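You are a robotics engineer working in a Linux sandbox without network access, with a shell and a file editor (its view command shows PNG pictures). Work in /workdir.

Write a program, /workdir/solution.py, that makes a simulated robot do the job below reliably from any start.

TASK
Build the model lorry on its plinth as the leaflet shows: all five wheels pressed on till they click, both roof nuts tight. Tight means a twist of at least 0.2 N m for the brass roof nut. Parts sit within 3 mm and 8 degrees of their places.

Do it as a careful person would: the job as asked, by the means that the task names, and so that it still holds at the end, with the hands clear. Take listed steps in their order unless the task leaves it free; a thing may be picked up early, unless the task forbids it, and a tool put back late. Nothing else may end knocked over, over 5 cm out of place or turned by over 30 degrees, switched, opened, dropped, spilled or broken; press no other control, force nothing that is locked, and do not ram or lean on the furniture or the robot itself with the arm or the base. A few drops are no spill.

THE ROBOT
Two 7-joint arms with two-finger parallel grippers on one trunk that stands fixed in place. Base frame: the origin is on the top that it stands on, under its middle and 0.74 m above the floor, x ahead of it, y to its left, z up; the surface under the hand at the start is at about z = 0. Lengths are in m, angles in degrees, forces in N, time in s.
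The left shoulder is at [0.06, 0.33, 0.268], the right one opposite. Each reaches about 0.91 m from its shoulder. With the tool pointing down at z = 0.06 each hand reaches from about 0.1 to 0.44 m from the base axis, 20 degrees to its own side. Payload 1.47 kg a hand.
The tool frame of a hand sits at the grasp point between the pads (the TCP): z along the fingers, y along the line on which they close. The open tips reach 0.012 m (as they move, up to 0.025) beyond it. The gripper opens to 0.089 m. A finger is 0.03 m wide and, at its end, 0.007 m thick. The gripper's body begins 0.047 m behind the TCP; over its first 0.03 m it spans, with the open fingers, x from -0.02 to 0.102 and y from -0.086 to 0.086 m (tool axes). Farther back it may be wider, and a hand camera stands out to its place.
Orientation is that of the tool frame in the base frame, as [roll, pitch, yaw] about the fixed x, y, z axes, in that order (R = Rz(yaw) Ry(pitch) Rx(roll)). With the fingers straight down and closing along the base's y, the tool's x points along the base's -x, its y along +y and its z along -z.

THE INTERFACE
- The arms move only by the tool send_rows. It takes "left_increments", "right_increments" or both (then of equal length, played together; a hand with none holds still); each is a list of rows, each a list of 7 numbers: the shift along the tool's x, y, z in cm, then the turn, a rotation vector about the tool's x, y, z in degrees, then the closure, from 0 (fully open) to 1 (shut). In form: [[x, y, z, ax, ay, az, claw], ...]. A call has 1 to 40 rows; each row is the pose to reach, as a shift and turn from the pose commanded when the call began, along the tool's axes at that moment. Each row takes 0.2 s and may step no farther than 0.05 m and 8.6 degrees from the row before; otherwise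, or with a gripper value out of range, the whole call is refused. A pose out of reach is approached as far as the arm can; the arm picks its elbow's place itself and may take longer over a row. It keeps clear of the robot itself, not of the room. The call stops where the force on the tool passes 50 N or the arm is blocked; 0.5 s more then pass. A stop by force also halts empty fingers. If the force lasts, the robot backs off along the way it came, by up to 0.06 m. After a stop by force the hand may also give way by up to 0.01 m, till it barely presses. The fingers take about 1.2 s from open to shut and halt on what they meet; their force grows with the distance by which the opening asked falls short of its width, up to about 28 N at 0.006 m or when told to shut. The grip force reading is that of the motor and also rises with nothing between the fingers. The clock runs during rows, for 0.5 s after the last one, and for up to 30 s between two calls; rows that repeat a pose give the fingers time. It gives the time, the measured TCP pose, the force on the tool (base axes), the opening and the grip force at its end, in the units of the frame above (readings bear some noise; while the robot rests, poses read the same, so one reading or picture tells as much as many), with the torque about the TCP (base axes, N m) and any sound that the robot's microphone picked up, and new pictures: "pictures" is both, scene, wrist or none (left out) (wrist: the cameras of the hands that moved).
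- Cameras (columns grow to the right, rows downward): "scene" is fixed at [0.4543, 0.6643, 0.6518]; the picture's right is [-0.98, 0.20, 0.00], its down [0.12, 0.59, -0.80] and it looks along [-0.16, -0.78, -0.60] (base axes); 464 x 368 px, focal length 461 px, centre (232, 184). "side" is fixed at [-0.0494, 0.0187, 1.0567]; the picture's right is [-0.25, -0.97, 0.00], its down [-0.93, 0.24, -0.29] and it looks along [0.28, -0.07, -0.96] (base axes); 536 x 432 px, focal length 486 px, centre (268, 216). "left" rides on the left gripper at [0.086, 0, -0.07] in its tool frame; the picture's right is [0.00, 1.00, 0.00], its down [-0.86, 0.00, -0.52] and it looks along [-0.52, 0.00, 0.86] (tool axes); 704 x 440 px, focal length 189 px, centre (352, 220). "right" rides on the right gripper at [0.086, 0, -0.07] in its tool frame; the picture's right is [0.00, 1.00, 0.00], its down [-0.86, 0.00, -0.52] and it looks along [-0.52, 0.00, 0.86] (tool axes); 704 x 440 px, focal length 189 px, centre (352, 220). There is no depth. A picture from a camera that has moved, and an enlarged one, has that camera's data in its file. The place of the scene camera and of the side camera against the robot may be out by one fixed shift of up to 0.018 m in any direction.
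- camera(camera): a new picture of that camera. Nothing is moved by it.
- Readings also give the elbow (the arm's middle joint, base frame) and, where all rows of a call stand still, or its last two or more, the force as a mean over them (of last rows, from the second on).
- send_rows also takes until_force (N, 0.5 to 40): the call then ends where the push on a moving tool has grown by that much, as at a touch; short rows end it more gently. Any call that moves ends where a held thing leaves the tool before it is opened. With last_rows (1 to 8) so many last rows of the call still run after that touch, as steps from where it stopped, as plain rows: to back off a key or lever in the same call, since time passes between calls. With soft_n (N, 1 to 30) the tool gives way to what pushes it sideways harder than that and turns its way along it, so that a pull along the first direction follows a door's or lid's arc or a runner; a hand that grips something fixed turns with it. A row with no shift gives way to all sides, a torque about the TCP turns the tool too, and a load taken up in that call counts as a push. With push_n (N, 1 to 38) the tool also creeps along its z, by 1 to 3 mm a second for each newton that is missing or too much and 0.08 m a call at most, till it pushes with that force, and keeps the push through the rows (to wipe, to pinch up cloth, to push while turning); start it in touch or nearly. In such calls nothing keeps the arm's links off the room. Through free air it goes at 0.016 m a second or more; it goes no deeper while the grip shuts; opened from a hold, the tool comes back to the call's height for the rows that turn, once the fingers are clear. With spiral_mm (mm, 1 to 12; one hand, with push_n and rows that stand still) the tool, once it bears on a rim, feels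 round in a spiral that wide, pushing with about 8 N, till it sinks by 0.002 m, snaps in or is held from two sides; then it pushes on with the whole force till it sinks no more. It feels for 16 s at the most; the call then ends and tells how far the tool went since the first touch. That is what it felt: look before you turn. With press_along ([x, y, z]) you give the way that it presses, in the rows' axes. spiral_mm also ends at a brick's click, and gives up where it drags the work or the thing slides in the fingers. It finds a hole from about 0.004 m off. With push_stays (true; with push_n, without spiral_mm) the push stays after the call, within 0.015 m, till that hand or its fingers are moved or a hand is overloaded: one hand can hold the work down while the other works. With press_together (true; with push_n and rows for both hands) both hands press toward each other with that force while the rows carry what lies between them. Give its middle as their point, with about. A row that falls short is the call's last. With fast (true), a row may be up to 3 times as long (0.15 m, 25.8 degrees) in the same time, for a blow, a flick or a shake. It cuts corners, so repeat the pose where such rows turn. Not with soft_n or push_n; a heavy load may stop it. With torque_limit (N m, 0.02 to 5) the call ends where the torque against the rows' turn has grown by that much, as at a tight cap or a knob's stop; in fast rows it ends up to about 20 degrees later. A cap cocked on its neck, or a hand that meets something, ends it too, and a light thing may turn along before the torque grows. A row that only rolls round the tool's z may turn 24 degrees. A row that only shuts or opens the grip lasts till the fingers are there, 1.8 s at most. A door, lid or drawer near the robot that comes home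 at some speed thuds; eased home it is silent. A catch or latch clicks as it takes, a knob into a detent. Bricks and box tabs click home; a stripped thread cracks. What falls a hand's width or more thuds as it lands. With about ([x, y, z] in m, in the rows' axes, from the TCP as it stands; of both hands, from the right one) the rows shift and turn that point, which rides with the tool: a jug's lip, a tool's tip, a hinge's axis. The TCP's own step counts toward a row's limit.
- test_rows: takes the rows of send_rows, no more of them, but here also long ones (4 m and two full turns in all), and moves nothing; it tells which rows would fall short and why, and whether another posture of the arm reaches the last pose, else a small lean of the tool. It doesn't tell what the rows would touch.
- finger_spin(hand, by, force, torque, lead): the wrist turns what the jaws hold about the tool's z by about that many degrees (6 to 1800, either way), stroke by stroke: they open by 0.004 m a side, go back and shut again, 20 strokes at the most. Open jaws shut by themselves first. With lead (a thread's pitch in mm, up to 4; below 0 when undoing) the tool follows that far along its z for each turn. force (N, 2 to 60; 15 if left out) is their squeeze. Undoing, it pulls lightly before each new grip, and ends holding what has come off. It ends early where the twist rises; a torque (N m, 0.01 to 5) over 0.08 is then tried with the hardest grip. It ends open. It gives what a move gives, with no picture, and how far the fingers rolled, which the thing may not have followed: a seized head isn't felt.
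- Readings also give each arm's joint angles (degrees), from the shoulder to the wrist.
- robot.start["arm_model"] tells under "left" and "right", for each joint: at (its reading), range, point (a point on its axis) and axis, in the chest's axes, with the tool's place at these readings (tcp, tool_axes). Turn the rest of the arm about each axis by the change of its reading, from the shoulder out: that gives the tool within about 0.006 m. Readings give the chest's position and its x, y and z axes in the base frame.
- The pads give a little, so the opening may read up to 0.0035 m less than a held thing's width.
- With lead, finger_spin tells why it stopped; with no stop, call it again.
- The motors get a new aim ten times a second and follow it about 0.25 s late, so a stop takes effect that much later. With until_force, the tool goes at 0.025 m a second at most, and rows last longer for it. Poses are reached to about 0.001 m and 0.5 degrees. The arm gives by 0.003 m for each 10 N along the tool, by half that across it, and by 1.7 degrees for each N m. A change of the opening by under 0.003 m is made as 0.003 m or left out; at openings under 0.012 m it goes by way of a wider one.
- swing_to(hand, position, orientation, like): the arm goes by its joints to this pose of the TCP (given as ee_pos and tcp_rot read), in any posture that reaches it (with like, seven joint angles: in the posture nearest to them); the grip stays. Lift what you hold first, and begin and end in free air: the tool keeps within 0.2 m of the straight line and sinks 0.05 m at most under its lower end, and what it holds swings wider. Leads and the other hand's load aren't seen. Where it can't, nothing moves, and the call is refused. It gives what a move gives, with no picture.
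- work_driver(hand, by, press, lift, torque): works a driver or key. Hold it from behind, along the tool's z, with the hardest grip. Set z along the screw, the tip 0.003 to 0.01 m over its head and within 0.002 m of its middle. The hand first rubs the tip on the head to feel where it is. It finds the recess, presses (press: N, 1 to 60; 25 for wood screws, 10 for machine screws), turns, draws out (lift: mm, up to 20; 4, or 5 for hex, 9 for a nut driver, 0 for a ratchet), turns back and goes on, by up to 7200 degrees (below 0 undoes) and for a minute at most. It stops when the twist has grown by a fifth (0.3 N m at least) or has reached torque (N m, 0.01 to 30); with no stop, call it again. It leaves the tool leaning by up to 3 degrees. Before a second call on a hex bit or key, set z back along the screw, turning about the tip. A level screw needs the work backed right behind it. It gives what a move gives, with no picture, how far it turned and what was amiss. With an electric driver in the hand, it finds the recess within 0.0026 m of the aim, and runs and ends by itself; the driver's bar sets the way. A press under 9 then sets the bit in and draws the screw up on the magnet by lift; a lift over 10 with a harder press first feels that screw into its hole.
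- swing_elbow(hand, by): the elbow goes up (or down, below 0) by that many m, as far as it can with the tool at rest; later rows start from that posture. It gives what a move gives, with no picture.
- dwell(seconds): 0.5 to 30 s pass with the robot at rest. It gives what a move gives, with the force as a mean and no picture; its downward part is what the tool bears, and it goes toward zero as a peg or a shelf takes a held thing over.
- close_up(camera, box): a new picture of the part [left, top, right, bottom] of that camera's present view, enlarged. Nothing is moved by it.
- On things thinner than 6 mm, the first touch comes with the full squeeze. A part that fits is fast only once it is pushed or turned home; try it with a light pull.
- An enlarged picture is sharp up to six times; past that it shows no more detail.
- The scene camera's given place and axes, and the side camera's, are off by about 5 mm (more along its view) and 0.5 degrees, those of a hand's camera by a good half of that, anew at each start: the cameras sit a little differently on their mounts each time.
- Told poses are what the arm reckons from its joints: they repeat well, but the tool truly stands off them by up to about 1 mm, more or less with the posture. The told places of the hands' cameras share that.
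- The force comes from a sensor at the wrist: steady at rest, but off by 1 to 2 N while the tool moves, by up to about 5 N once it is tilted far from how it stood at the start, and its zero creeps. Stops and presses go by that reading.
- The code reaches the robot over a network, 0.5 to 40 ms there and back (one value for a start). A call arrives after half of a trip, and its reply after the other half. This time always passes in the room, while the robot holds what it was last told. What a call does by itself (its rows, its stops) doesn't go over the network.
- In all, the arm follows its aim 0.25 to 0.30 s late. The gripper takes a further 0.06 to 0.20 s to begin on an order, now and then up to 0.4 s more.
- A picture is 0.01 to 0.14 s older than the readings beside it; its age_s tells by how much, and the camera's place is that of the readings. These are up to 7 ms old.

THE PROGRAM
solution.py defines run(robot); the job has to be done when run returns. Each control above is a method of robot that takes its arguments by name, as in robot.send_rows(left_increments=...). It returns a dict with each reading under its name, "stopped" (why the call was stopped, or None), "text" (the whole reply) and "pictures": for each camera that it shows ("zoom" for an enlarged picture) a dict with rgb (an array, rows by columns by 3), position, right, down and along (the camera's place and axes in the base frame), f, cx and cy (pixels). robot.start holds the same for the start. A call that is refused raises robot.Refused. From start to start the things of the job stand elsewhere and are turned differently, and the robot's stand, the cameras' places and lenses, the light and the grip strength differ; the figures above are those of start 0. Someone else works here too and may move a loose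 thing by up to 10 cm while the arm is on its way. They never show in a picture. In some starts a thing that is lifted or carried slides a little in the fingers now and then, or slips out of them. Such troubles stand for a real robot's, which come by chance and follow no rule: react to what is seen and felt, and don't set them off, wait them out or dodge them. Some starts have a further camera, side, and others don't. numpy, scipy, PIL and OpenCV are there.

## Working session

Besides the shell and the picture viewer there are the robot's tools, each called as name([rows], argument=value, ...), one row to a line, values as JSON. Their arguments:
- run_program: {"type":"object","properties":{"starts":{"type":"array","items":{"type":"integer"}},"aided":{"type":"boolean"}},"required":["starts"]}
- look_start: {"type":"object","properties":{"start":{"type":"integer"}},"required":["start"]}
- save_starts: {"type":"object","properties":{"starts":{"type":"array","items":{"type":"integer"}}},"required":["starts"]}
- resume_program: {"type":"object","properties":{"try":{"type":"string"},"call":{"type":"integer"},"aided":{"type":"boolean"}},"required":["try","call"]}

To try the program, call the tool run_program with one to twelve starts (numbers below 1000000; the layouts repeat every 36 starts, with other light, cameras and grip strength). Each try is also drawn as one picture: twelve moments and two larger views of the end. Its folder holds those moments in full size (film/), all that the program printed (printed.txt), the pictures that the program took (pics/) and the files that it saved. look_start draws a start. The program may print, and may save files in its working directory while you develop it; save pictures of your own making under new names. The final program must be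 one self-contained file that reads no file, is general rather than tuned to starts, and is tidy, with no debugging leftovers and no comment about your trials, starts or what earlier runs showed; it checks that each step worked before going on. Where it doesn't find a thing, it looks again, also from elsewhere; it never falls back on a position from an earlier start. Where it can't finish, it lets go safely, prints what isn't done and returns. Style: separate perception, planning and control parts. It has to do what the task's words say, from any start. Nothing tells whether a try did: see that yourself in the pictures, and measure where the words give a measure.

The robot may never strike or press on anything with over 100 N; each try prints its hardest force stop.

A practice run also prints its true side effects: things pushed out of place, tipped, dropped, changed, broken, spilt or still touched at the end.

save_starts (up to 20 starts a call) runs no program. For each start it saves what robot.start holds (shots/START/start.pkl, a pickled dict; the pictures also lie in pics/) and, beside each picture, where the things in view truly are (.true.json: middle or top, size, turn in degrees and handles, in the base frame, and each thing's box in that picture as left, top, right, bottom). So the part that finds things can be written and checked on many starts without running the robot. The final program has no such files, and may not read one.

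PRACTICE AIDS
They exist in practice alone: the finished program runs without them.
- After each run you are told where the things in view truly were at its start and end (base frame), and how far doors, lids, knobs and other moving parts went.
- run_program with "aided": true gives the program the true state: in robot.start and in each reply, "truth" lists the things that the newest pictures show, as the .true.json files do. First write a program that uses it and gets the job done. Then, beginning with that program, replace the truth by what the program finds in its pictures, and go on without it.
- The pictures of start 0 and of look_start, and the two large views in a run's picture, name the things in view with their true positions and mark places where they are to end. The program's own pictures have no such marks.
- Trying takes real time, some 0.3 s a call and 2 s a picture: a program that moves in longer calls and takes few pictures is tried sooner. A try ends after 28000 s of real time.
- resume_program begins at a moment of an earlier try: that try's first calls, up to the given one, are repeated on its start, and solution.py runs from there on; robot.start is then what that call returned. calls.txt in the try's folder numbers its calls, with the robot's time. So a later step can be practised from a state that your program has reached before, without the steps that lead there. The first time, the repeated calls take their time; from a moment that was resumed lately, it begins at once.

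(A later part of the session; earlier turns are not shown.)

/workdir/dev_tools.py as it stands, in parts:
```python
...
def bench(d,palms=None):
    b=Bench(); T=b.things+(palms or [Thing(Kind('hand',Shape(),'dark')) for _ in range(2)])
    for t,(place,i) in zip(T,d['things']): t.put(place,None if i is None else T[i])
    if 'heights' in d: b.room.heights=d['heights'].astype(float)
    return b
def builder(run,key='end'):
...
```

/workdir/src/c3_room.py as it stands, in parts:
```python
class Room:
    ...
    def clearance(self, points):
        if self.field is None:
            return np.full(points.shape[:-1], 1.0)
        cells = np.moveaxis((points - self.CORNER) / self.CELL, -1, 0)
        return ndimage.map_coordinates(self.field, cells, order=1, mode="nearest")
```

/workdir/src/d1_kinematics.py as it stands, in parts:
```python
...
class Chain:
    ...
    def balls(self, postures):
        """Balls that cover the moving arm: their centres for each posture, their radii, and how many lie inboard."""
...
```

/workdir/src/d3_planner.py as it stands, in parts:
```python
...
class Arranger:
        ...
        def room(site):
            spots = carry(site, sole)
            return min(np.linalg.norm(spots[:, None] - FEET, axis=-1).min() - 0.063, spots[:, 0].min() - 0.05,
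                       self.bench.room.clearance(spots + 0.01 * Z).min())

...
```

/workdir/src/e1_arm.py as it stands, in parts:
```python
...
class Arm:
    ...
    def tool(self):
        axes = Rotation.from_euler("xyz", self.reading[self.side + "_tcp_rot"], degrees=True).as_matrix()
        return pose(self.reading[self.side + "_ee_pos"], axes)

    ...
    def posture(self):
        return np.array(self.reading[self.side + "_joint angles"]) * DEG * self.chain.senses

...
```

```bash
cd /workdir && export OMP_NUM_THREADS=1; python -m exp.show 036_start22 300 411 420 321 324 329; cp v/m.png v/a.png;  python - <<'E'
from lab import *
import dev_tools as D
np.set_printoptions(precision=3,suppress=True,linewidth=170)
for k in (304,416,425):
    b=D.builder('036_start22',k); a=b.arms[0]; c,r,_=a.chain.balls(a.posture[None])
    print(k,a.side,a.tool[:3,3],a.stand.tool[:3,3],'x axis',a.tool[:3,0],'F',a.force,a.reading[a.side+'_ft_torque'],(b.bench.room.clearance(c[0])-r)[10:])
E
grep -n "STEERING_WHEEL =" -A6 src/b3_kit.py; grep -n "def draw_steer" -A14 src/b3_kit.py
```

```text
304 left [0.508 0.379 0.058] [0.508 0.377 0.031] x axis [-0.906 -0.424 -0.002] F [ 1.6  0.5 -0.8] [-0.02, 0.06, -0.08] [ 0.019  0.012 -0.    -0.003  0.001  0.012  0.02   0.054  0.024  0.029  0.037  0.047]
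416 left [0.365 0.354 0.038] [0.362 0.355 0.035] x axis [ 0.834 -0.552  0.003] F [ 0.5 -0.1 -0.8] [0.03, 0.06, -0.01] [0.056 0.027 0.083 0.009 0.107 0.031 0.073 0.069 0.052 0.076 0.112 0.016]
425 left [0.365 0.355 0.038] [0.364 0.355 0.035] x axis [-0.831  0.556 -0.   ] F [ 0.4 -0.2  0. ] [0.07, 0.03, -0.01] [0.056 0.084 0.027 0.107 0.009 0.073 0.03  0.068 0.051 0.076 0.112 0.093]
156:STEERING_WHEEL = Kind("steering wheel", draw_steering_wheel(), "dark", 24, (
157-    Pinch(X, (-13, 13), (0, 0), (0, 9)), Pinch(Z, (-8, 8), (-8, 8), (0, 9), 0.3)))
158-SEAT = Kind("seat", draw_seat(), "red", 1, (
159-    Pinch(Y, (-11, 11), (-19, 19), (0, 15)), Pinch(Y, (6, 11), (-19, 19), (0, 39)),
160-    Pinch(X, (5.1, 12), (-18, 18), (17, 39), 0.3), Pinch(X, (-12, 12), (-18, 18), (0, 15), 0.3),
161-    Pinch(Z, (-11, 3), (-18, 18), (0, 16), 0.3)))
162-BED = Kind("load bed", draw_bed(), "yellow teal", 1, (
```

View /workdir/v/a.png

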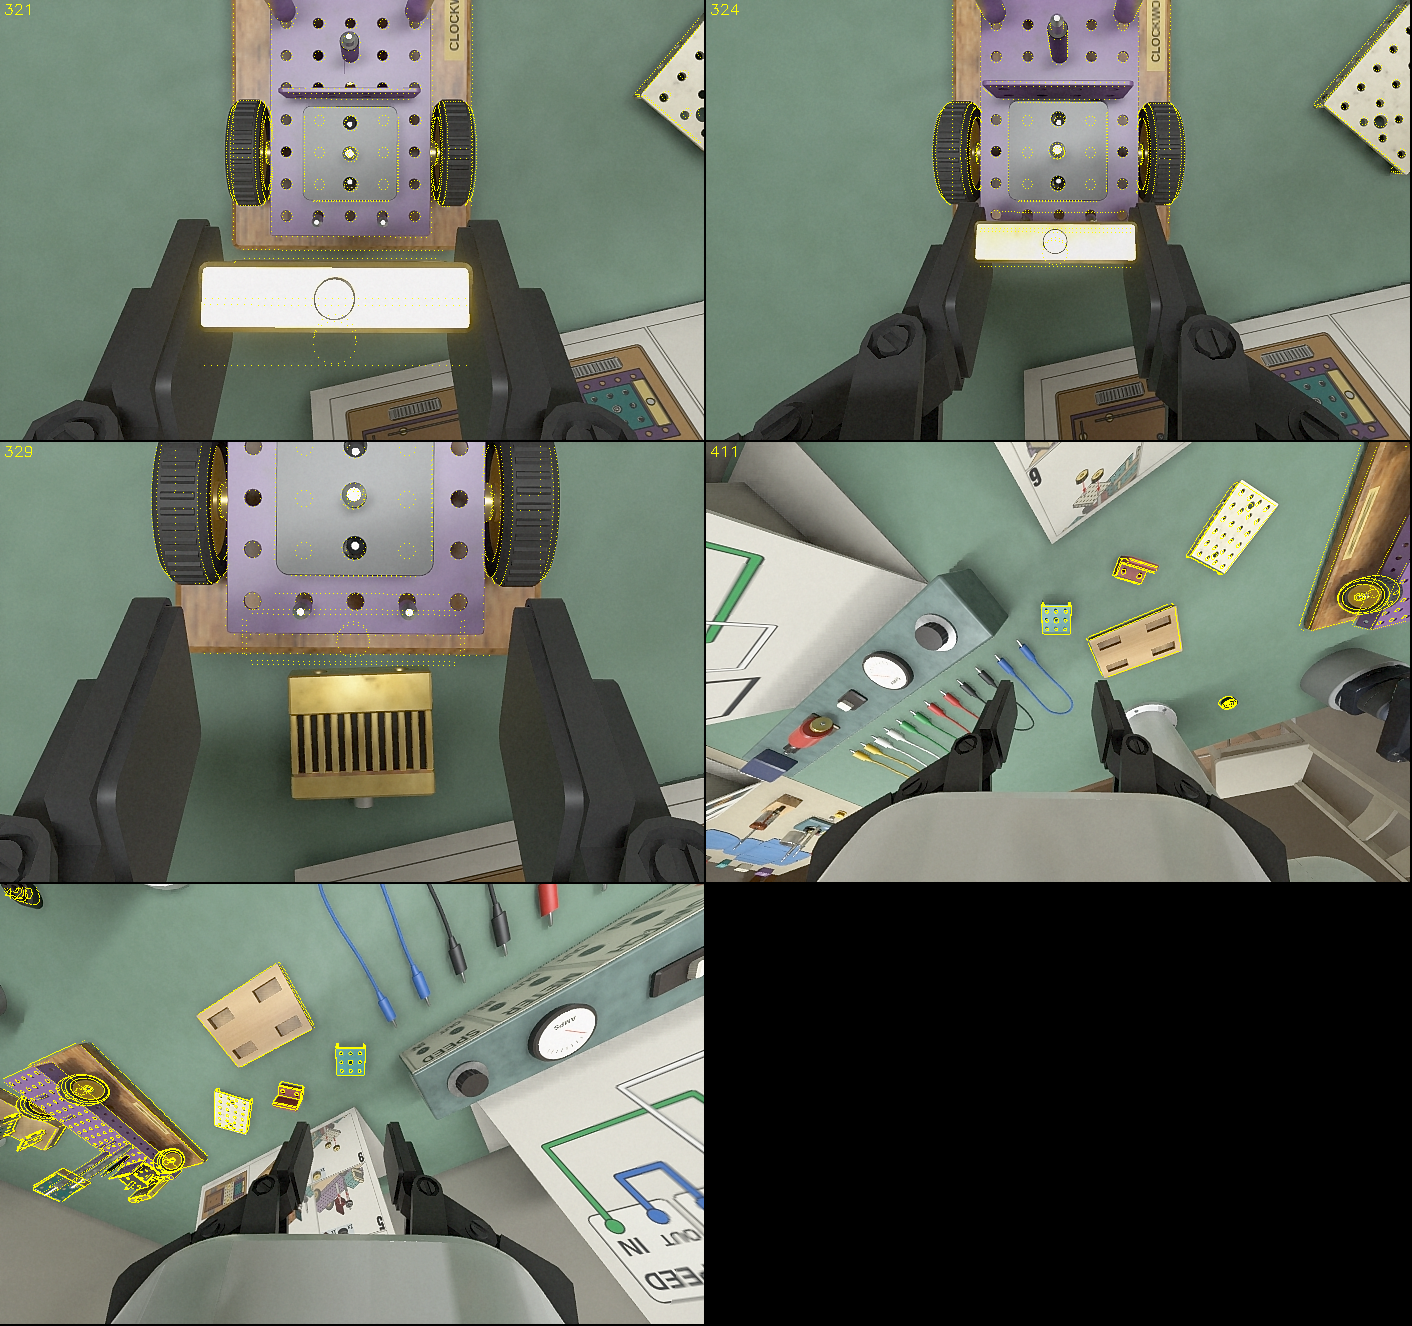

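```bash
cd /workdir && sed -n 1,75p src/b3_kit.py; sed -n '/^CHASSIS =/,$p' src/b3_kit.py
```

```text
# ======================================================================================
# The parts and the leaflet's steps
# ======================================================================================

@dataclass(eq=False)
class Grasp:
    """The tool's pose in a part's frame, the width that the fingers close on, and how poor a hold that gives.

    Grasps of one family come from the same direction.
    """
    tool: np.ndarray
    width: float
    flaw: float = 0.0
    family: tuple = ()


@dataclass(eq=False)
class Pinch:
    """A box in a part (mm) on whose faces the fingers can close along an axis, and what speaks against doing so."""
    closing: np.ndarray
    xs: tuple
    ys: tuple
    zs: tuple
    flaw: float = 0.0

    LEANS = np.arange(-60, 61, 15) * DEG
    RISES = np.array([-11, -8, -5, 1.6, 2.6, 4.5, 7.5, 11, 15, 20, 26]) * MM

    def bearings(self):
        """Each way of coming at the box: the side that is taken for its bottom, and the tool's axes."""
        across = np.roll(self.closing, 1), np.roll(self.closing, 2)
        for side, sign, lean, flip in itertools.product(across, (-1, 1), self.LEANS, (-1, 1)):
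            fingers = turn(self.closing, lean) @ (sign * side)
            yield sign * side, np.transpose([np.cross(flip * self.closing, fingers), flip * self.closing, fingers])

    def grasps(self, down, axes, shape):
        """The grasps of one bearing, with the pads' leading corners at several heights and places along the box."""
        low, high = np.transpose([self.xs, self.ys, self.zs]) * MM
        width, middle, along = (high - low) @ self.closing, (low + high) / 2, np.cross(self.closing, down)
        half = (high - low) / 2 * (1 - self.closing)
        face = middle + list(itertools.product(*(np.linspace(-size, size, round(size / MM) + 1) for size in half)))
        corner = axes @ [PAD * np.sign(np.round(axes[:, 0] @ down, 6)), 0, tip_reach(width)]
        slides = np.arange(-26, 27) * 2.5 * MM
        underneath = (shape.corners @ down).max() - middle @ down - half @ np.abs(down)
        for rise in np.unique(np.maximum(self.RISES, 1.6 * MM - underneath)):
            places = middle + (half @ np.abs(down) - rise) * down - corner + slides[:, None] * along
            x, _, z = np.moveaxis((face - places[:, None]) @ axes - tip_reach(width) * Z, -1, 0)
            inset = np.minimum(PAD - np.abs(x), np.minimum(-z, PAD_LENGTH + z))
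            shares = (inset > 0) / np.maximum((inset > 0).sum(1, keepdims=True), 1)
            patch = shares @ face
            size = np.sqrt(np.abs(shares @ (face**2).sum(1) - (patch**2).sum(1)))
            lever = np.linalg.norm((patch - shape.balance) * (1 - self.closing), axis=1)
            flaws = (0.6 * np.exp(-np.maximum(inset.max(1), 0) / (4 * MM)) + 0.5 * np.exp(-size / (3 * MM))
                     + 8 * lever + 0.5 * np.abs(slides) + self.flaw)
            for index in range(flaws.argmin() % 3, len(slides), 3):
                if inset[index].max() > 0.8 * MM:
                    yield Grasp(pose(places[index], axes), width, flaws[index], (self, *axes.round(3).ravel()))


@dataclass(eq=False)
class Kind:
    """A sort of thing.

    turns counts the turns about its z that leave it as it was, and a reversible one may be turned over as well.
    up is the direction in it that points up on the lorry.
    """
    name: str
    shape: Shape
    colours: str
    turns: int = 1
    pinches: tuple = ()
    reversible: bool = False
    up: tuple = (0, 0, 1)
CHASSIS = Kind("chassis", draw_chassis(), "purple yellow", 1, (Pinch(Y, (-60, 60), (-31.75, 31.75), (-17, 0)),))
WHEEL_RACK = Kind("wheel rack", draw_rack(66, 40, 12), "yellow", 2, (Pinch(Y, (-60, 60), (-40, 40), (0, 12)),))
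BOARD_RACK = Kind("board rack", draw_rack(46, 49.7, 16), "yellow")
WHEEL = Kind("wheel", draw_wheel(), "dark", 24, reversible=True, up=(0, 1, 0), pinches=(
    Pinch(X, (-21.65, 21.65), (0, 0), (-6, 6)), Pinch(Z, (-13, 13), (-13, 13), (-6.5, 6.5), 0.9)))
CLOCKWORK = Kind("clockwork unit", draw_clockwork(), "dark", 2, (
    Pinch(Y, (-16, 16), (-16.9, 16.9), (0, 24)), Pinch(X, (-16.9, 16.9), (-16, 16), (0, 24), 0.2)))
RADIATOR = Kind("radiator", draw_radiator(), "yellow pale", 2, (
    Pinch(Y, (-4.6, 4.6), (-22, 22), (0, 37)), Pinch(X, (-5.45, 5.45), (-21, 21), (0, 37), 0.2)))
BONNET = Kind("bonnet", draw_bonnet(), "teal", 2, (
    Pinch(Y, (-19.5, 19.5), (-20, 20), (0, 31)), Pinch(X, (-19.5, 19.5), (-20, 20), (29.5, 31), 0.3)))
STEERING_WHEEL = Kind("steering wheel", draw_steering_wheel(), "dark", 24, (
    Pinch(X, (-13, 13), (0, 0), (0, 9)), Pinch(Z, (-8, 8), (-8, 8), (0, 9), 0.3)))
SEAT = Kind("seat", draw_seat(), "red", 1, (
    Pinch(Y, (-11, 11), (-19, 19), (0, 15)), Pinch(Y, (6, 11), (-19, 19), (0, 39)),
    Pinch(X, (5.1, 12), (-18, 18), (17, 39), 0.3), Pinch(X, (-12, 12), (-18, 18), (0, 15), 0.3),
    Pinch(Z, (-11, 3), (-18, 18), (0, 16), 0.3)))
BED = Kind("load bed", draw_bed(), "yellow teal", 1, (
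    Pinch(Y, (-50, 50), (-28.45, 28.45), (0, 11.9)), Pinch(X, (-50.1, -48.5), (-25, 25), (13, 50), 0.5),
    Pinch(Z, (-44, 50), (-28, 28), (0, 11.9), 0.3)))
TAILBOARD = Kind("tailboard", draw_board(4), "pale yellow", 2, (
    Pinch(Y, (-12.7, 12.7), (-3.3, 3.3), (0, 23.6)), Pinch(X, (-25.4, 25.4), (-0.75, 0.75), (0, 25), 0.5)))
SIDEBOARD = Kind("sideboard", draw_board(6), "teal yellow", 2, (
    Pinch(Y, (-21, 21), (-0.75, 0.75), (0, 25)), Pinch(X, (-38.1, 38.1), (-0.75, 0.75), (0, 25), 0.5)))
ROOF = Kind("roof", draw_roof(), "pale yellow", 2, (
    Pinch(Y, (-38, 38), (-28, 28), (0, 10)), Pinch(X, (-38.1, 38.1), (-28, 28), (8.5, 10), 0.3)))
NUT = Kind("nut", draw_nut(), "yellow pale", 24, (
    Pinch(X, (-12.1, 12.1), (0, 0), (3, 13)), Pinch(Z, (-4, 4), (-4, 4), (0, 13), 0.3)))
BASES = (CHASSIS, WHEEL_RACK, BOARD_RACK)
KIT = (*BASES, CLOCKWORK, RADIATOR, BONNET, STEERING_WHEEL, SEAT, BED, ROOF, NUT, NUT)


@dataclass(eq=False)
class Place:
    """Where a kind of part goes on the kind that bears it, or on the table.

    It goes in along a way; it meets its pins at entry, and is let go while still short of home (mm).
    """
    kind: Kind
    bearer: Kind | None
    spot: tuple
    entry: float = 10.0
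    axes: np.ndarray = field(default_factory=lambda: np.eye(3))
    way: np.ndarray = field(default_factory=lambda: Z)
    short: float = 0.0

    def pose(self, out=0.0):
        return pose(np.multiply(self.spot, MM) + out * self.way, self.axes)

    @property
    def threaded(self):
        return self.kind is NUT and self.bearer is CHASSIS

    @property
    def rough(self):
        """Whether the part is left to find its own rest on the table."""
        return self.short and not self.bearer


ON_EDGE = turn(X, 90 * DEG)
CROSSWISE = turn(Z, 90 * DEG)
SLOTS = (
    *(Place(WHEEL, WHEEL_RACK, (x, y, 25.5), 9, ON_EDGE) for x in (-38, 38) for y in (-23, 23)),
    *(Place(SIDEBOARD, BOARD_RACK, (0, y, 16)) for y in (-36, 0)),
    Place(TAILBOARD, BOARD_RACK, (0, 36, 16)),
)
LEAFLET = (
    *(Place(WHEEL, CHASSIS, (x, side * 41.4, AXLE_LEVEL), 14, ON_EDGE, side * Y, 5.5) for x in AXLES for side in (-1, 1)),
    Place(CLOCKWORK, CHASSIS, (-83, 0, 0)),
    Place(RADIATOR, CHASSIS, (-109.5, 0, 0)),
    Place(BONNET, CHASSIS, (-83, 0, 0), 40),
    Place(STEERING_WHEEL, CHASSIS, (-44, 0, 32), 9, short=1.5),
    Place(SEAT, CHASSIS, (-8.1, 0, 0)),
    Place(BED, CHASSIS, (63.5, 0, 0)),
    Place(TAILBOARD, BED, (44, 0, 11.9), axes=CROSSWISE),
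    *(Place(SIDEBOARD, BED, (-6, side * 23, 11.9)) for side in (-1, 1)),
    Place(ROOF, CHASSIS, (-27, 0, 58), 11, CROSSWISE),
    *(Place(NUT, CHASSIS, (x, y, 68), 9, short=6) for x, y in PILLARS),
)


class Thing:
    """One thing of the kit.

    Its mounting is its pose on what bears it, or in the base frame; None while it is lost.
    Its anchor is the mounting that it was put in, before any picture had a say.
    Its haunts are mountings and bearers at which it is worth looking for it then.
    """

    def __init__(self, kind):
        self.kind = kind
        self.mounting = self.anchor = None
        self.bearer = None
        self.load = []
        self.last_seen = None
        self.haunts = []
        self.searches = 0

    def put(self, mounting, bearer=None):
        if self.bearer:
            self.bearer.load.remove(self)
        if bearer:
            bearer.load.append(self)
        self.mounting, self.anchor, self.bearer = mounting, mounting, bearer

    def hand_to(self, bearer):
        """Let another thing, or the table, bear it where it is."""
        self.put(inverse(bearer.pose) @ self.pose if bearer else self.pose, bearer)

    def lose(self):
        self.last_seen, self.searches = self.pose, 0
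        self.put(None)

    def mark(self):
        self.haunts = [(self.mounting, self.bearer)]

    @property
    def root(self):
        return self.bearer.root if self.bearer else self

    @property
    def family(self):
        return [self] + [member for thing in self.load for member in thing.family]

    @property
    def pose(self):
        return self.bearer.pose @ self.mounting if self.bearer else self.mounting

    @pose.setter
    def pose(self, where):
        self.mounting = inverse(self.bearer.pose) @ where if self.bearer else where

    @property
    def middle(self):
        return carry(self.pose, self.kind.shape.middle)

    @property
    def corners(self):
        return carry(self.pose, self.whole.corners)

    @property
    def whole(self):
        """Its shape with all that it bears."""
        borne = [(thing.whole, thing.mounting) for thing in self.load]
        return Group([(self.kind.shape, np.eye(4)), *borne]) if borne else self.kind.shape
```

```bash
cd /workdir && sed -n '/^class View/,/^def /p' src/c1_edges.py | head -150; cat exp/replay.py; cat lab.py | head -60
```

```text
class View:
    """A picture with the pose of its camera (x right, y down, z along), the hand in it and what blocks it."""

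    def __init__(self, rgb, camera, focal, centre, hand):
        self.rgb = rgb
        self.camera = camera
        self.focal = focal
        self.centre = np.asarray(centre, float)
        self.hand = hand
        self.blockers = []
        self.size = np.array(rgb.shape[1::-1])
        self.tone = np.log(rgb.astype(np.float32) + 25)

    def project(self, points):
        local = carry(inverse(self.camera), points)
        depth = np.maximum(local[..., 2:], 1e-3)
        return self.centre + self.focal * local[..., :2] / depth

    def inside(self, pixels, border=0):
        return ((pixels >= border) & (pixels <= self.size - 1 - border)).all(-1)

    def rays(self, pixels):
        flat = (np.asarray(pixels, float) - self.centre) / self.focal
        return np.concatenate([flat, np.ones(flat.shape[:-1] + (1,))], -1) @ self.camera[:3, :3].T

    def on_level(self, pixels, height):
        rays = self.rays(pixels)
        return self.camera[:3, 3] + rays * (height - self.camera[2, 3]) / np.minimum(rays[..., 2:], -1e-6)

    def pixel_size(self, point):
        return carry(inverse(self.camera), point)[2] / self.focal

    @cached_property
    def fingers(self):
        """Which pixels the hand itself may take up."""
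        return self.covered([self.hand], 3 * MM)

    @cached_property
    def against_table(self):
        """How each pixel differs from the green table top in hue, in richness and in light."""
        tone = np.log(cv2.GaussianBlur(self.rgb.astype(np.float32), (0, 0), 1.0) + 4)
        light = tone[..., 1]
        tint = light[..., None] - tone[..., ::2]
        samples, levels = tint[::3, ::3].reshape(-1, 2), light[::3, ::3].ravel()
        greenish = (samples.sum(1) > 0.24) & (levels > 3.4) & ~self.fingers[::3, ::3].ravel()
        green, level = TABLE_TINT, TABLE_LIGHT
        for width in (0.1, 0.07, 0.05, 0.04, 0.04):
            weights = np.r_[greenish * np.exp(-0.5 * ((samples - green) ** 2).sum(1) / width**2), 20]
            green = np.average(np.vstack([samples, TABLE_TINT]), 0, weights)
            level = np.average(np.r_[levels, TABLE_LIGHT], 0, weights)
        tint = tint - green
        return tint @ unit(TABLE_TINT[::-1] * [1, -1]), tint @ unit(TABLE_TINT), light - level

    @cached_property
    def bare(self):
        """Which pixels show the bare table top."""
        hue, richness, light = self.against_table
        stray = np.hypot(hue / 0.075, richness / np.where(richness > 0, 0.16, 0.11))
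        return ndimage.binary_opening((stray < 1) & (light > -1.2) & (light < 0.55), np.ones((3, 3)))

    @cached_property
    def filled(self):
        """Which pixels show anything but the table top, small holes in things included."""
        return ndimage.binary_fill_holes(~self.bare)

    @cached_property
    def _colours(self):
        hue, richness, light = self.against_table
        richness = richness + np.linalg.norm(TABLE_TINT)
        angle, strength = np.arctan2(hue, richness), np.hypot(hue, richness)
        masks = {name: (strength > 0.15) & (np.abs(wrap(angle - middle)) < 33 * DEG) for name, middle in HUES.items()}
        masks["dark"] = (strength < 0.17 - 0.3 * np.minimum(light + 0.7, 0)) & (light < 0.3)
        masks["pale"] = (strength < 0.3) & (richness < 0.2) & (light > 0.1)
        return masks

    def showing(self, kind):
        """Which pixels show one of a kind's colours."""
        return np.any([self._colours[name] for name in kind.colours.split()], 0)

    @cached_property
    def open_table(self):
        """The wide, even stretches of bare table top: no look-alike with an edge round it counts."""
        hue, _, light = self.against_table
        even = (np.abs(hue) < 0.05) & (ndimage.gaussian_gradient_magnitude(light, 0.8) < 0.035)
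        labels, _ = ndimage.label(ndimage.binary_opening(self.bare & even, np.ones((3, 3))))
        return ndimage.binary_dilation((labels > 0) & (np.bincount(labels.ravel())[labels] > 2500)) & self.bare

    def silhouette(self, shape, where, shrink=1):
        """The pixels that a shape covers, in a picture made smaller by a whole factor."""
        canvas = np.zeros((self.size[::-1] + shrink - 1) // shrink, np.uint8)
        pixels = np.clip(self.project(carry(where, shape.corners)) / shrink, -4000, 4000)
        for hull in np.split(np.rint(pixels * 16).astype(np.int32), np.cumsum([len(h) for h in shape.hulls])[:-1]):
            cv2.fillConvexPoly(canvas, cv2.convexHull(hull), 1, shift=4)
        return canvas.astype(bool)

    def covered(self, drawn, margin):
        """The pixels that some shapes cover or come near to."""
        mask = np.zeros(self.size[::-1], np.uint8)
        for shape, where in drawn:
            width = 1 + 2 * int(np.ceil(margin / max(self.pixel_size(where[:3, 3]), 0.15 * MM)))
            mask |= cv2.dilate(self.silhouette(shape, where).astype(np.uint8), np.ones((width, width), np.uint8))
        return mask > 0

    def core(self, shape, where, margin):
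        """The pixels well within a shape's silhouette."""
        width = 1 + 2 * int(np.ceil(margin / max(self.pixel_size(where[:3, 3]), 0.15 * MM)))
        return cv2.erode(self.silhouette(shape, where).astype(np.uint8), np.ones((width, width), np.uint8)) > 0

    def missing(self, shape, where):
        """The share of a shape's silhouette in which the bare table top shows instead."""
        core = self.core(shape, where, 1.5 * MM)
        return np.count_nonzero(core & ~self.filled & ~self.fingers) / max(np.count_nonzero(core), 1)

    def blocked(self, points):
        hidden = np.zeros(len(points), bool)
        for shape, where, skin in self.blockers:
            back = inverse(where)
            hidden |= shape.hides(carry(back, points), carry(back, self.camera[:3, 3]), skin)
        return hidden

    def likeness(self, kind, where):
        """The share of a thing's visible surface that shows its colours; a half if none of it is visible."""
        points = kind.shape.surface[::1 + len(kind.shape.surface) // 700]
        points = carry(where, points[~kind.shape.hides(points, carry(inverse(where), self.camera[:3, 3]))])
        pixels = self.project(points[~self.blocked(points)])
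        columns, rows = np.rint(pixels[self.inside(pixels)]).astype(int).T
        return (np.count_nonzero(self.showing(kind)[rows, columns]) + 3) / (len(rows) + 6)

    def edges(self, shape, where):
        """The visible edge points of a shape (own frame), their pixels and their normals in the picture."""
        eye = carry(inverse(where), self.camera[:3, 3])
        points, tangents = shape.outline(eye)
        steep = np.abs((unit(eye - points) * tangents).sum(1)) > 0.97
        keep = self.inside(self.project(carry(where, points)), 3) & ~steep
        points, tangents = points[keep], tangents[keep]
        keep = ~shape.hides(points, eye) & ~self.blocked(carry(where, points))
        points, tangents = points[keep], tangents[keep]
        pixels = self.project(carry(where, points))
        along = unit(self.project(carry(where, points + 0.1 * MM * tangents)) - pixels)
        return points, pixels, along[:, ::-1] * [1, -1]

    def contrast(self, pixels, normals, reach):
        """The steps in colour met along each normal within reach pixels: offsets and strengths (0 to 1)."""
        offsets = np.arange(-reach - 4, reach + 5)
        along = normals[:, ::-1] * [-1, 1]
        profile = 0
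        for slide in (-1.5, 0, 1.5):
            spots = (pixels + slide * along)[:, None] + offsets[:, None] * normals[:, None]
            profile = profile + cv2.remap(self.tone, spots.astype(np.float32), None, cv2.INTER_LINEAR,
                                          borderMode=cv2.BORDER_REPLICATE) / 3
from lab import *
import solution
def tr(tag,*a):
    if tag=='identify':
        r=sorted(((round(float(f.support),2),t.kind.name) for t,f in a[0].items()),reverse=True)[:2]
        if r and r[0][0]>.2: print('   ',cur,r)
    else: print(tag,a)
solution.trace=tr
b=Bench(); t0=time.time()
for v in views(sys.argv[1]):
    cur=v.d['call']
    if 'zoom' in v.name:
        if abs(v.d['opening']-.05)>1 or b.lost: b.identify(v)
    else: b.forget_moved(v); print(cur,'frames',len(b.strangers(v)),round(time.time()-t0,1))
print('lost',[t.kind.name for t in b.lost],round(time.time()-t0,1))
for t in b.placed: print(t.kind.name,(t.middle*1000).round(1),round(heading(t.pose)/DEG,1))
"""offline helpers on top of the built solution"""
import sys,glob,json,pickle,time,re,os,importlib
sys.path.insert(0,'/workdir')
import numpy as np, cv2
from solution import *
from off import tile, truth
np.set_printoptions(precision=4,suppress=True,linewidth=170)
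def load(f,opening=FULL_OPENING):
    j=json.load(open(f[:-3]+'json')); im=cv2.imread(f)[...,::-1].copy()
    cam=pose(j['position'],straighten(np.transpose([j['right'],j['down'],j['along']])))
    v=View(im,cam,j['f'],(j['cx']-.5,j['cy']-.5),(draw_hand(opening),cam@inverse(CAMERA))); v.name=f.split('/')[-1][:-4]; return v
def files(run,pat='*'):
    return sorted([f for f in glob.glob(f'/workdir/runs/{run}/pics/{pat}.png') if not re.search('scene|side',f.split('/')[-1])],key=lambda f:int(f.split('/')[-1].split('_')[0]))
def bgr(v): return v.rgb[...,::-1].copy()
def overlay(im,v,shape,T,col=(0,255,255)):
    for p in v.edges(shape,T)[1]: im[int(round(p[1])),int(round(p[0]))]=col
    return im
def start(i): return pickle.load(open(f'/workdir/shots/{i%36}/start.pkl','rb'))
def records(run):
    fh=open(glob.glob(f'/workdir/runs/{run}/**/views.pkl',recursive=True)[0],'rb'); L=[]
    while fh.peek(1):
        x=pickle.load(fh); L+=x if isinstance(x,list) else [x]
    return L
def views(run,want=lambda d:True):
    """generator; the pictures are matched by their sums"""
    cache=f'/tmp/sums_{run}.pkl'
    if not os.path.exists(cache): pickle.dump({int(cv2.imread(f)[::7,::7].sum()):f for f in files(run)},open(cache,'wb'))
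    ims=pickle.load(open(cache,'rb'))
    for d in records(run):
        if d['sum'] not in ims or not want(d): continue
        f=ims[d['sum']]; v=View(cv2.imread(f)[...,::-1].copy(),d['tool']@d['mount'],d['f'],d['centre'],(draw_hand(d['opening']),d['tool'])); v.name=f.split('/')[-1][:-4]; v.d=d; yield v
```

```bash
cd /workdir && wc -l src/*.py && cat mk.sh
```

```text
   300 src/a_geometry.py
   139 src/b1_shapes.py
    56 src/b2_robot.py
   289 src/b3_kit.py
   243 src/c1_edges.py
    98 src/c2_search.py
    63 src/c3_room.py
   224 src/c4_bench.py
   103 src/d1_kinematics.py
   205 src/d2_reach.py
   367 src/d3_planner.py
   223 src/e1_arm.py
   119 src/f1_scout.py
   253 src/f2_fitter.py
   137 src/f3_builder.py
  2819 total
#!/bin/bash
# build: src/*.py in order; with an argument, that experiment file is appended (it may redefine run)
cd /workdir; (cat src/*.py; [ -n "$1" ] && cat exp/dev.py $@) > solution.py; python -c "import solution"
```

```bash
cd /workdir && cat src/c3_room.py
```

```text
class Room:
    """What stands round the kit, as a map of heights that every glimpse of bare table cuts down."""

    CELL = 0.0125
    CORNER = np.array([-0.45, -1.25, 0.0])
    CELLS = (120, 184, 72)
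    TALLEST = 0.28

    def __init__(self):
        self.spots = self.CORNER + np.moveaxis(np.indices(self.CELLS[:2] + (1,)), 0, -1)[:, :, 0] * self.CELL
        self.heights = np.full(self.CELLS[:2], self.TALLEST)
        self.field = None

    def carve(self, view, free):
        """Lower the map under every ray that ends on one of the free pixels."""
        for level in np.arange(0, self.TALLEST, self.CELL):
            points = self.spots + level * Z
            seen = cv2.remap(free.astype(np.uint8), view.project(points).astype(np.float32), None, cv2.INTER_NEAREST)
            seen = (seen > 0) & (unit(points - view.camera[:3, 3])[..., 2] < -0.4)
            self.heights[seen] = np.minimum(self.heights[seen], level)

    def clear(self, points, margin):
        """Take off the map a thing that is known better, given points all over it."""
        outline = cv2.convexHull(np.rint((points - self.CORNER)[:, 1::-1] / self.CELL).astype(np.int32))
        footprint = cv2.fillConvexPoly(np.zeros(self.CELLS[:2], np.uint8), outline, 1)
        self.heights[ndimage.distance_transform_edt(footprint == 0) * self.CELL <= margin] = 0

    def top(self):
        """The table top's cells, and those behind it where the robot stands; beyond them are the walls."""
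        labels, _ = ndimage.label(self.heights == 0)
        sizes = np.bincount(labels.ravel())
        cells = np.argwhere((labels > 0) & (sizes[labels] > 60))
        cells = np.vstack([cells, cells * [0, 1]])[:, ::-1].astype(np.int32)
        return cv2.fillConvexPoly(np.zeros(self.CELLS[:2], np.uint8), cv2.convexHull(cells), 1) > 0

    def settle(self):
        """Work out how far each place is from the room. Where the robot stands there is nothing but the robot."""
        robot = np.linalg.norm(self.spots[:, :, None] - FEET, axis=-1).min(-1) < 0.1
        heights = np.minimum(self.heights, ndimage.grey_dilation(ndimage.grey_opening(self.heights, 2), 3))
        heights = np.where(robot | (self.spots[..., 0] < 0.03), 0, heights)
        heights = np.where(self.top(), heights, np.inf)
        solid = np.arange(self.CELLS[2]) * self.CELL < heights[..., None] - 1e-6
        self.field = (ndimage.distance_transform_edt(~solid) - 0.5) * self.CELL

    def open_spots(self, radius):
        """Spots before the robot with the table top seen for so far round them, and room for a hand above."""
        inside = ndimage.distance_transform_edt((self.heights == 0) & self.top()) * self.CELL
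        roomy = (inside > radius) & (self.clearance(self.spots + 0.1 * Z) > 0.11) & (self.spots[..., 0] > 0.1 + radius)
        return self.spots[roomy]

    def crest(self, point, within):
        """The nearest spot, if any is so near to a point, that is mapped as tall only because it was not seen."""
        spots = self.spots[(self.heights == self.TALLEST) & (self.clearance(self.spots + 0.1 * Z) < 0) & self.top()]
        distances = np.linalg.norm((spots - point)[:, :2], axis=1)
        return spots[distances.argmin()] if distances.min(initial=np.inf) < within else None

    def clearance(self, points):
        if self.field is None:
            return np.full(points.shape[:-1], 1.0)
        cells = np.moveaxis((points - self.CORNER) / self.CELL, -1, 0)
        return ndimage.map_coordinates(self.field, cells, order=1, mode="nearest")
```

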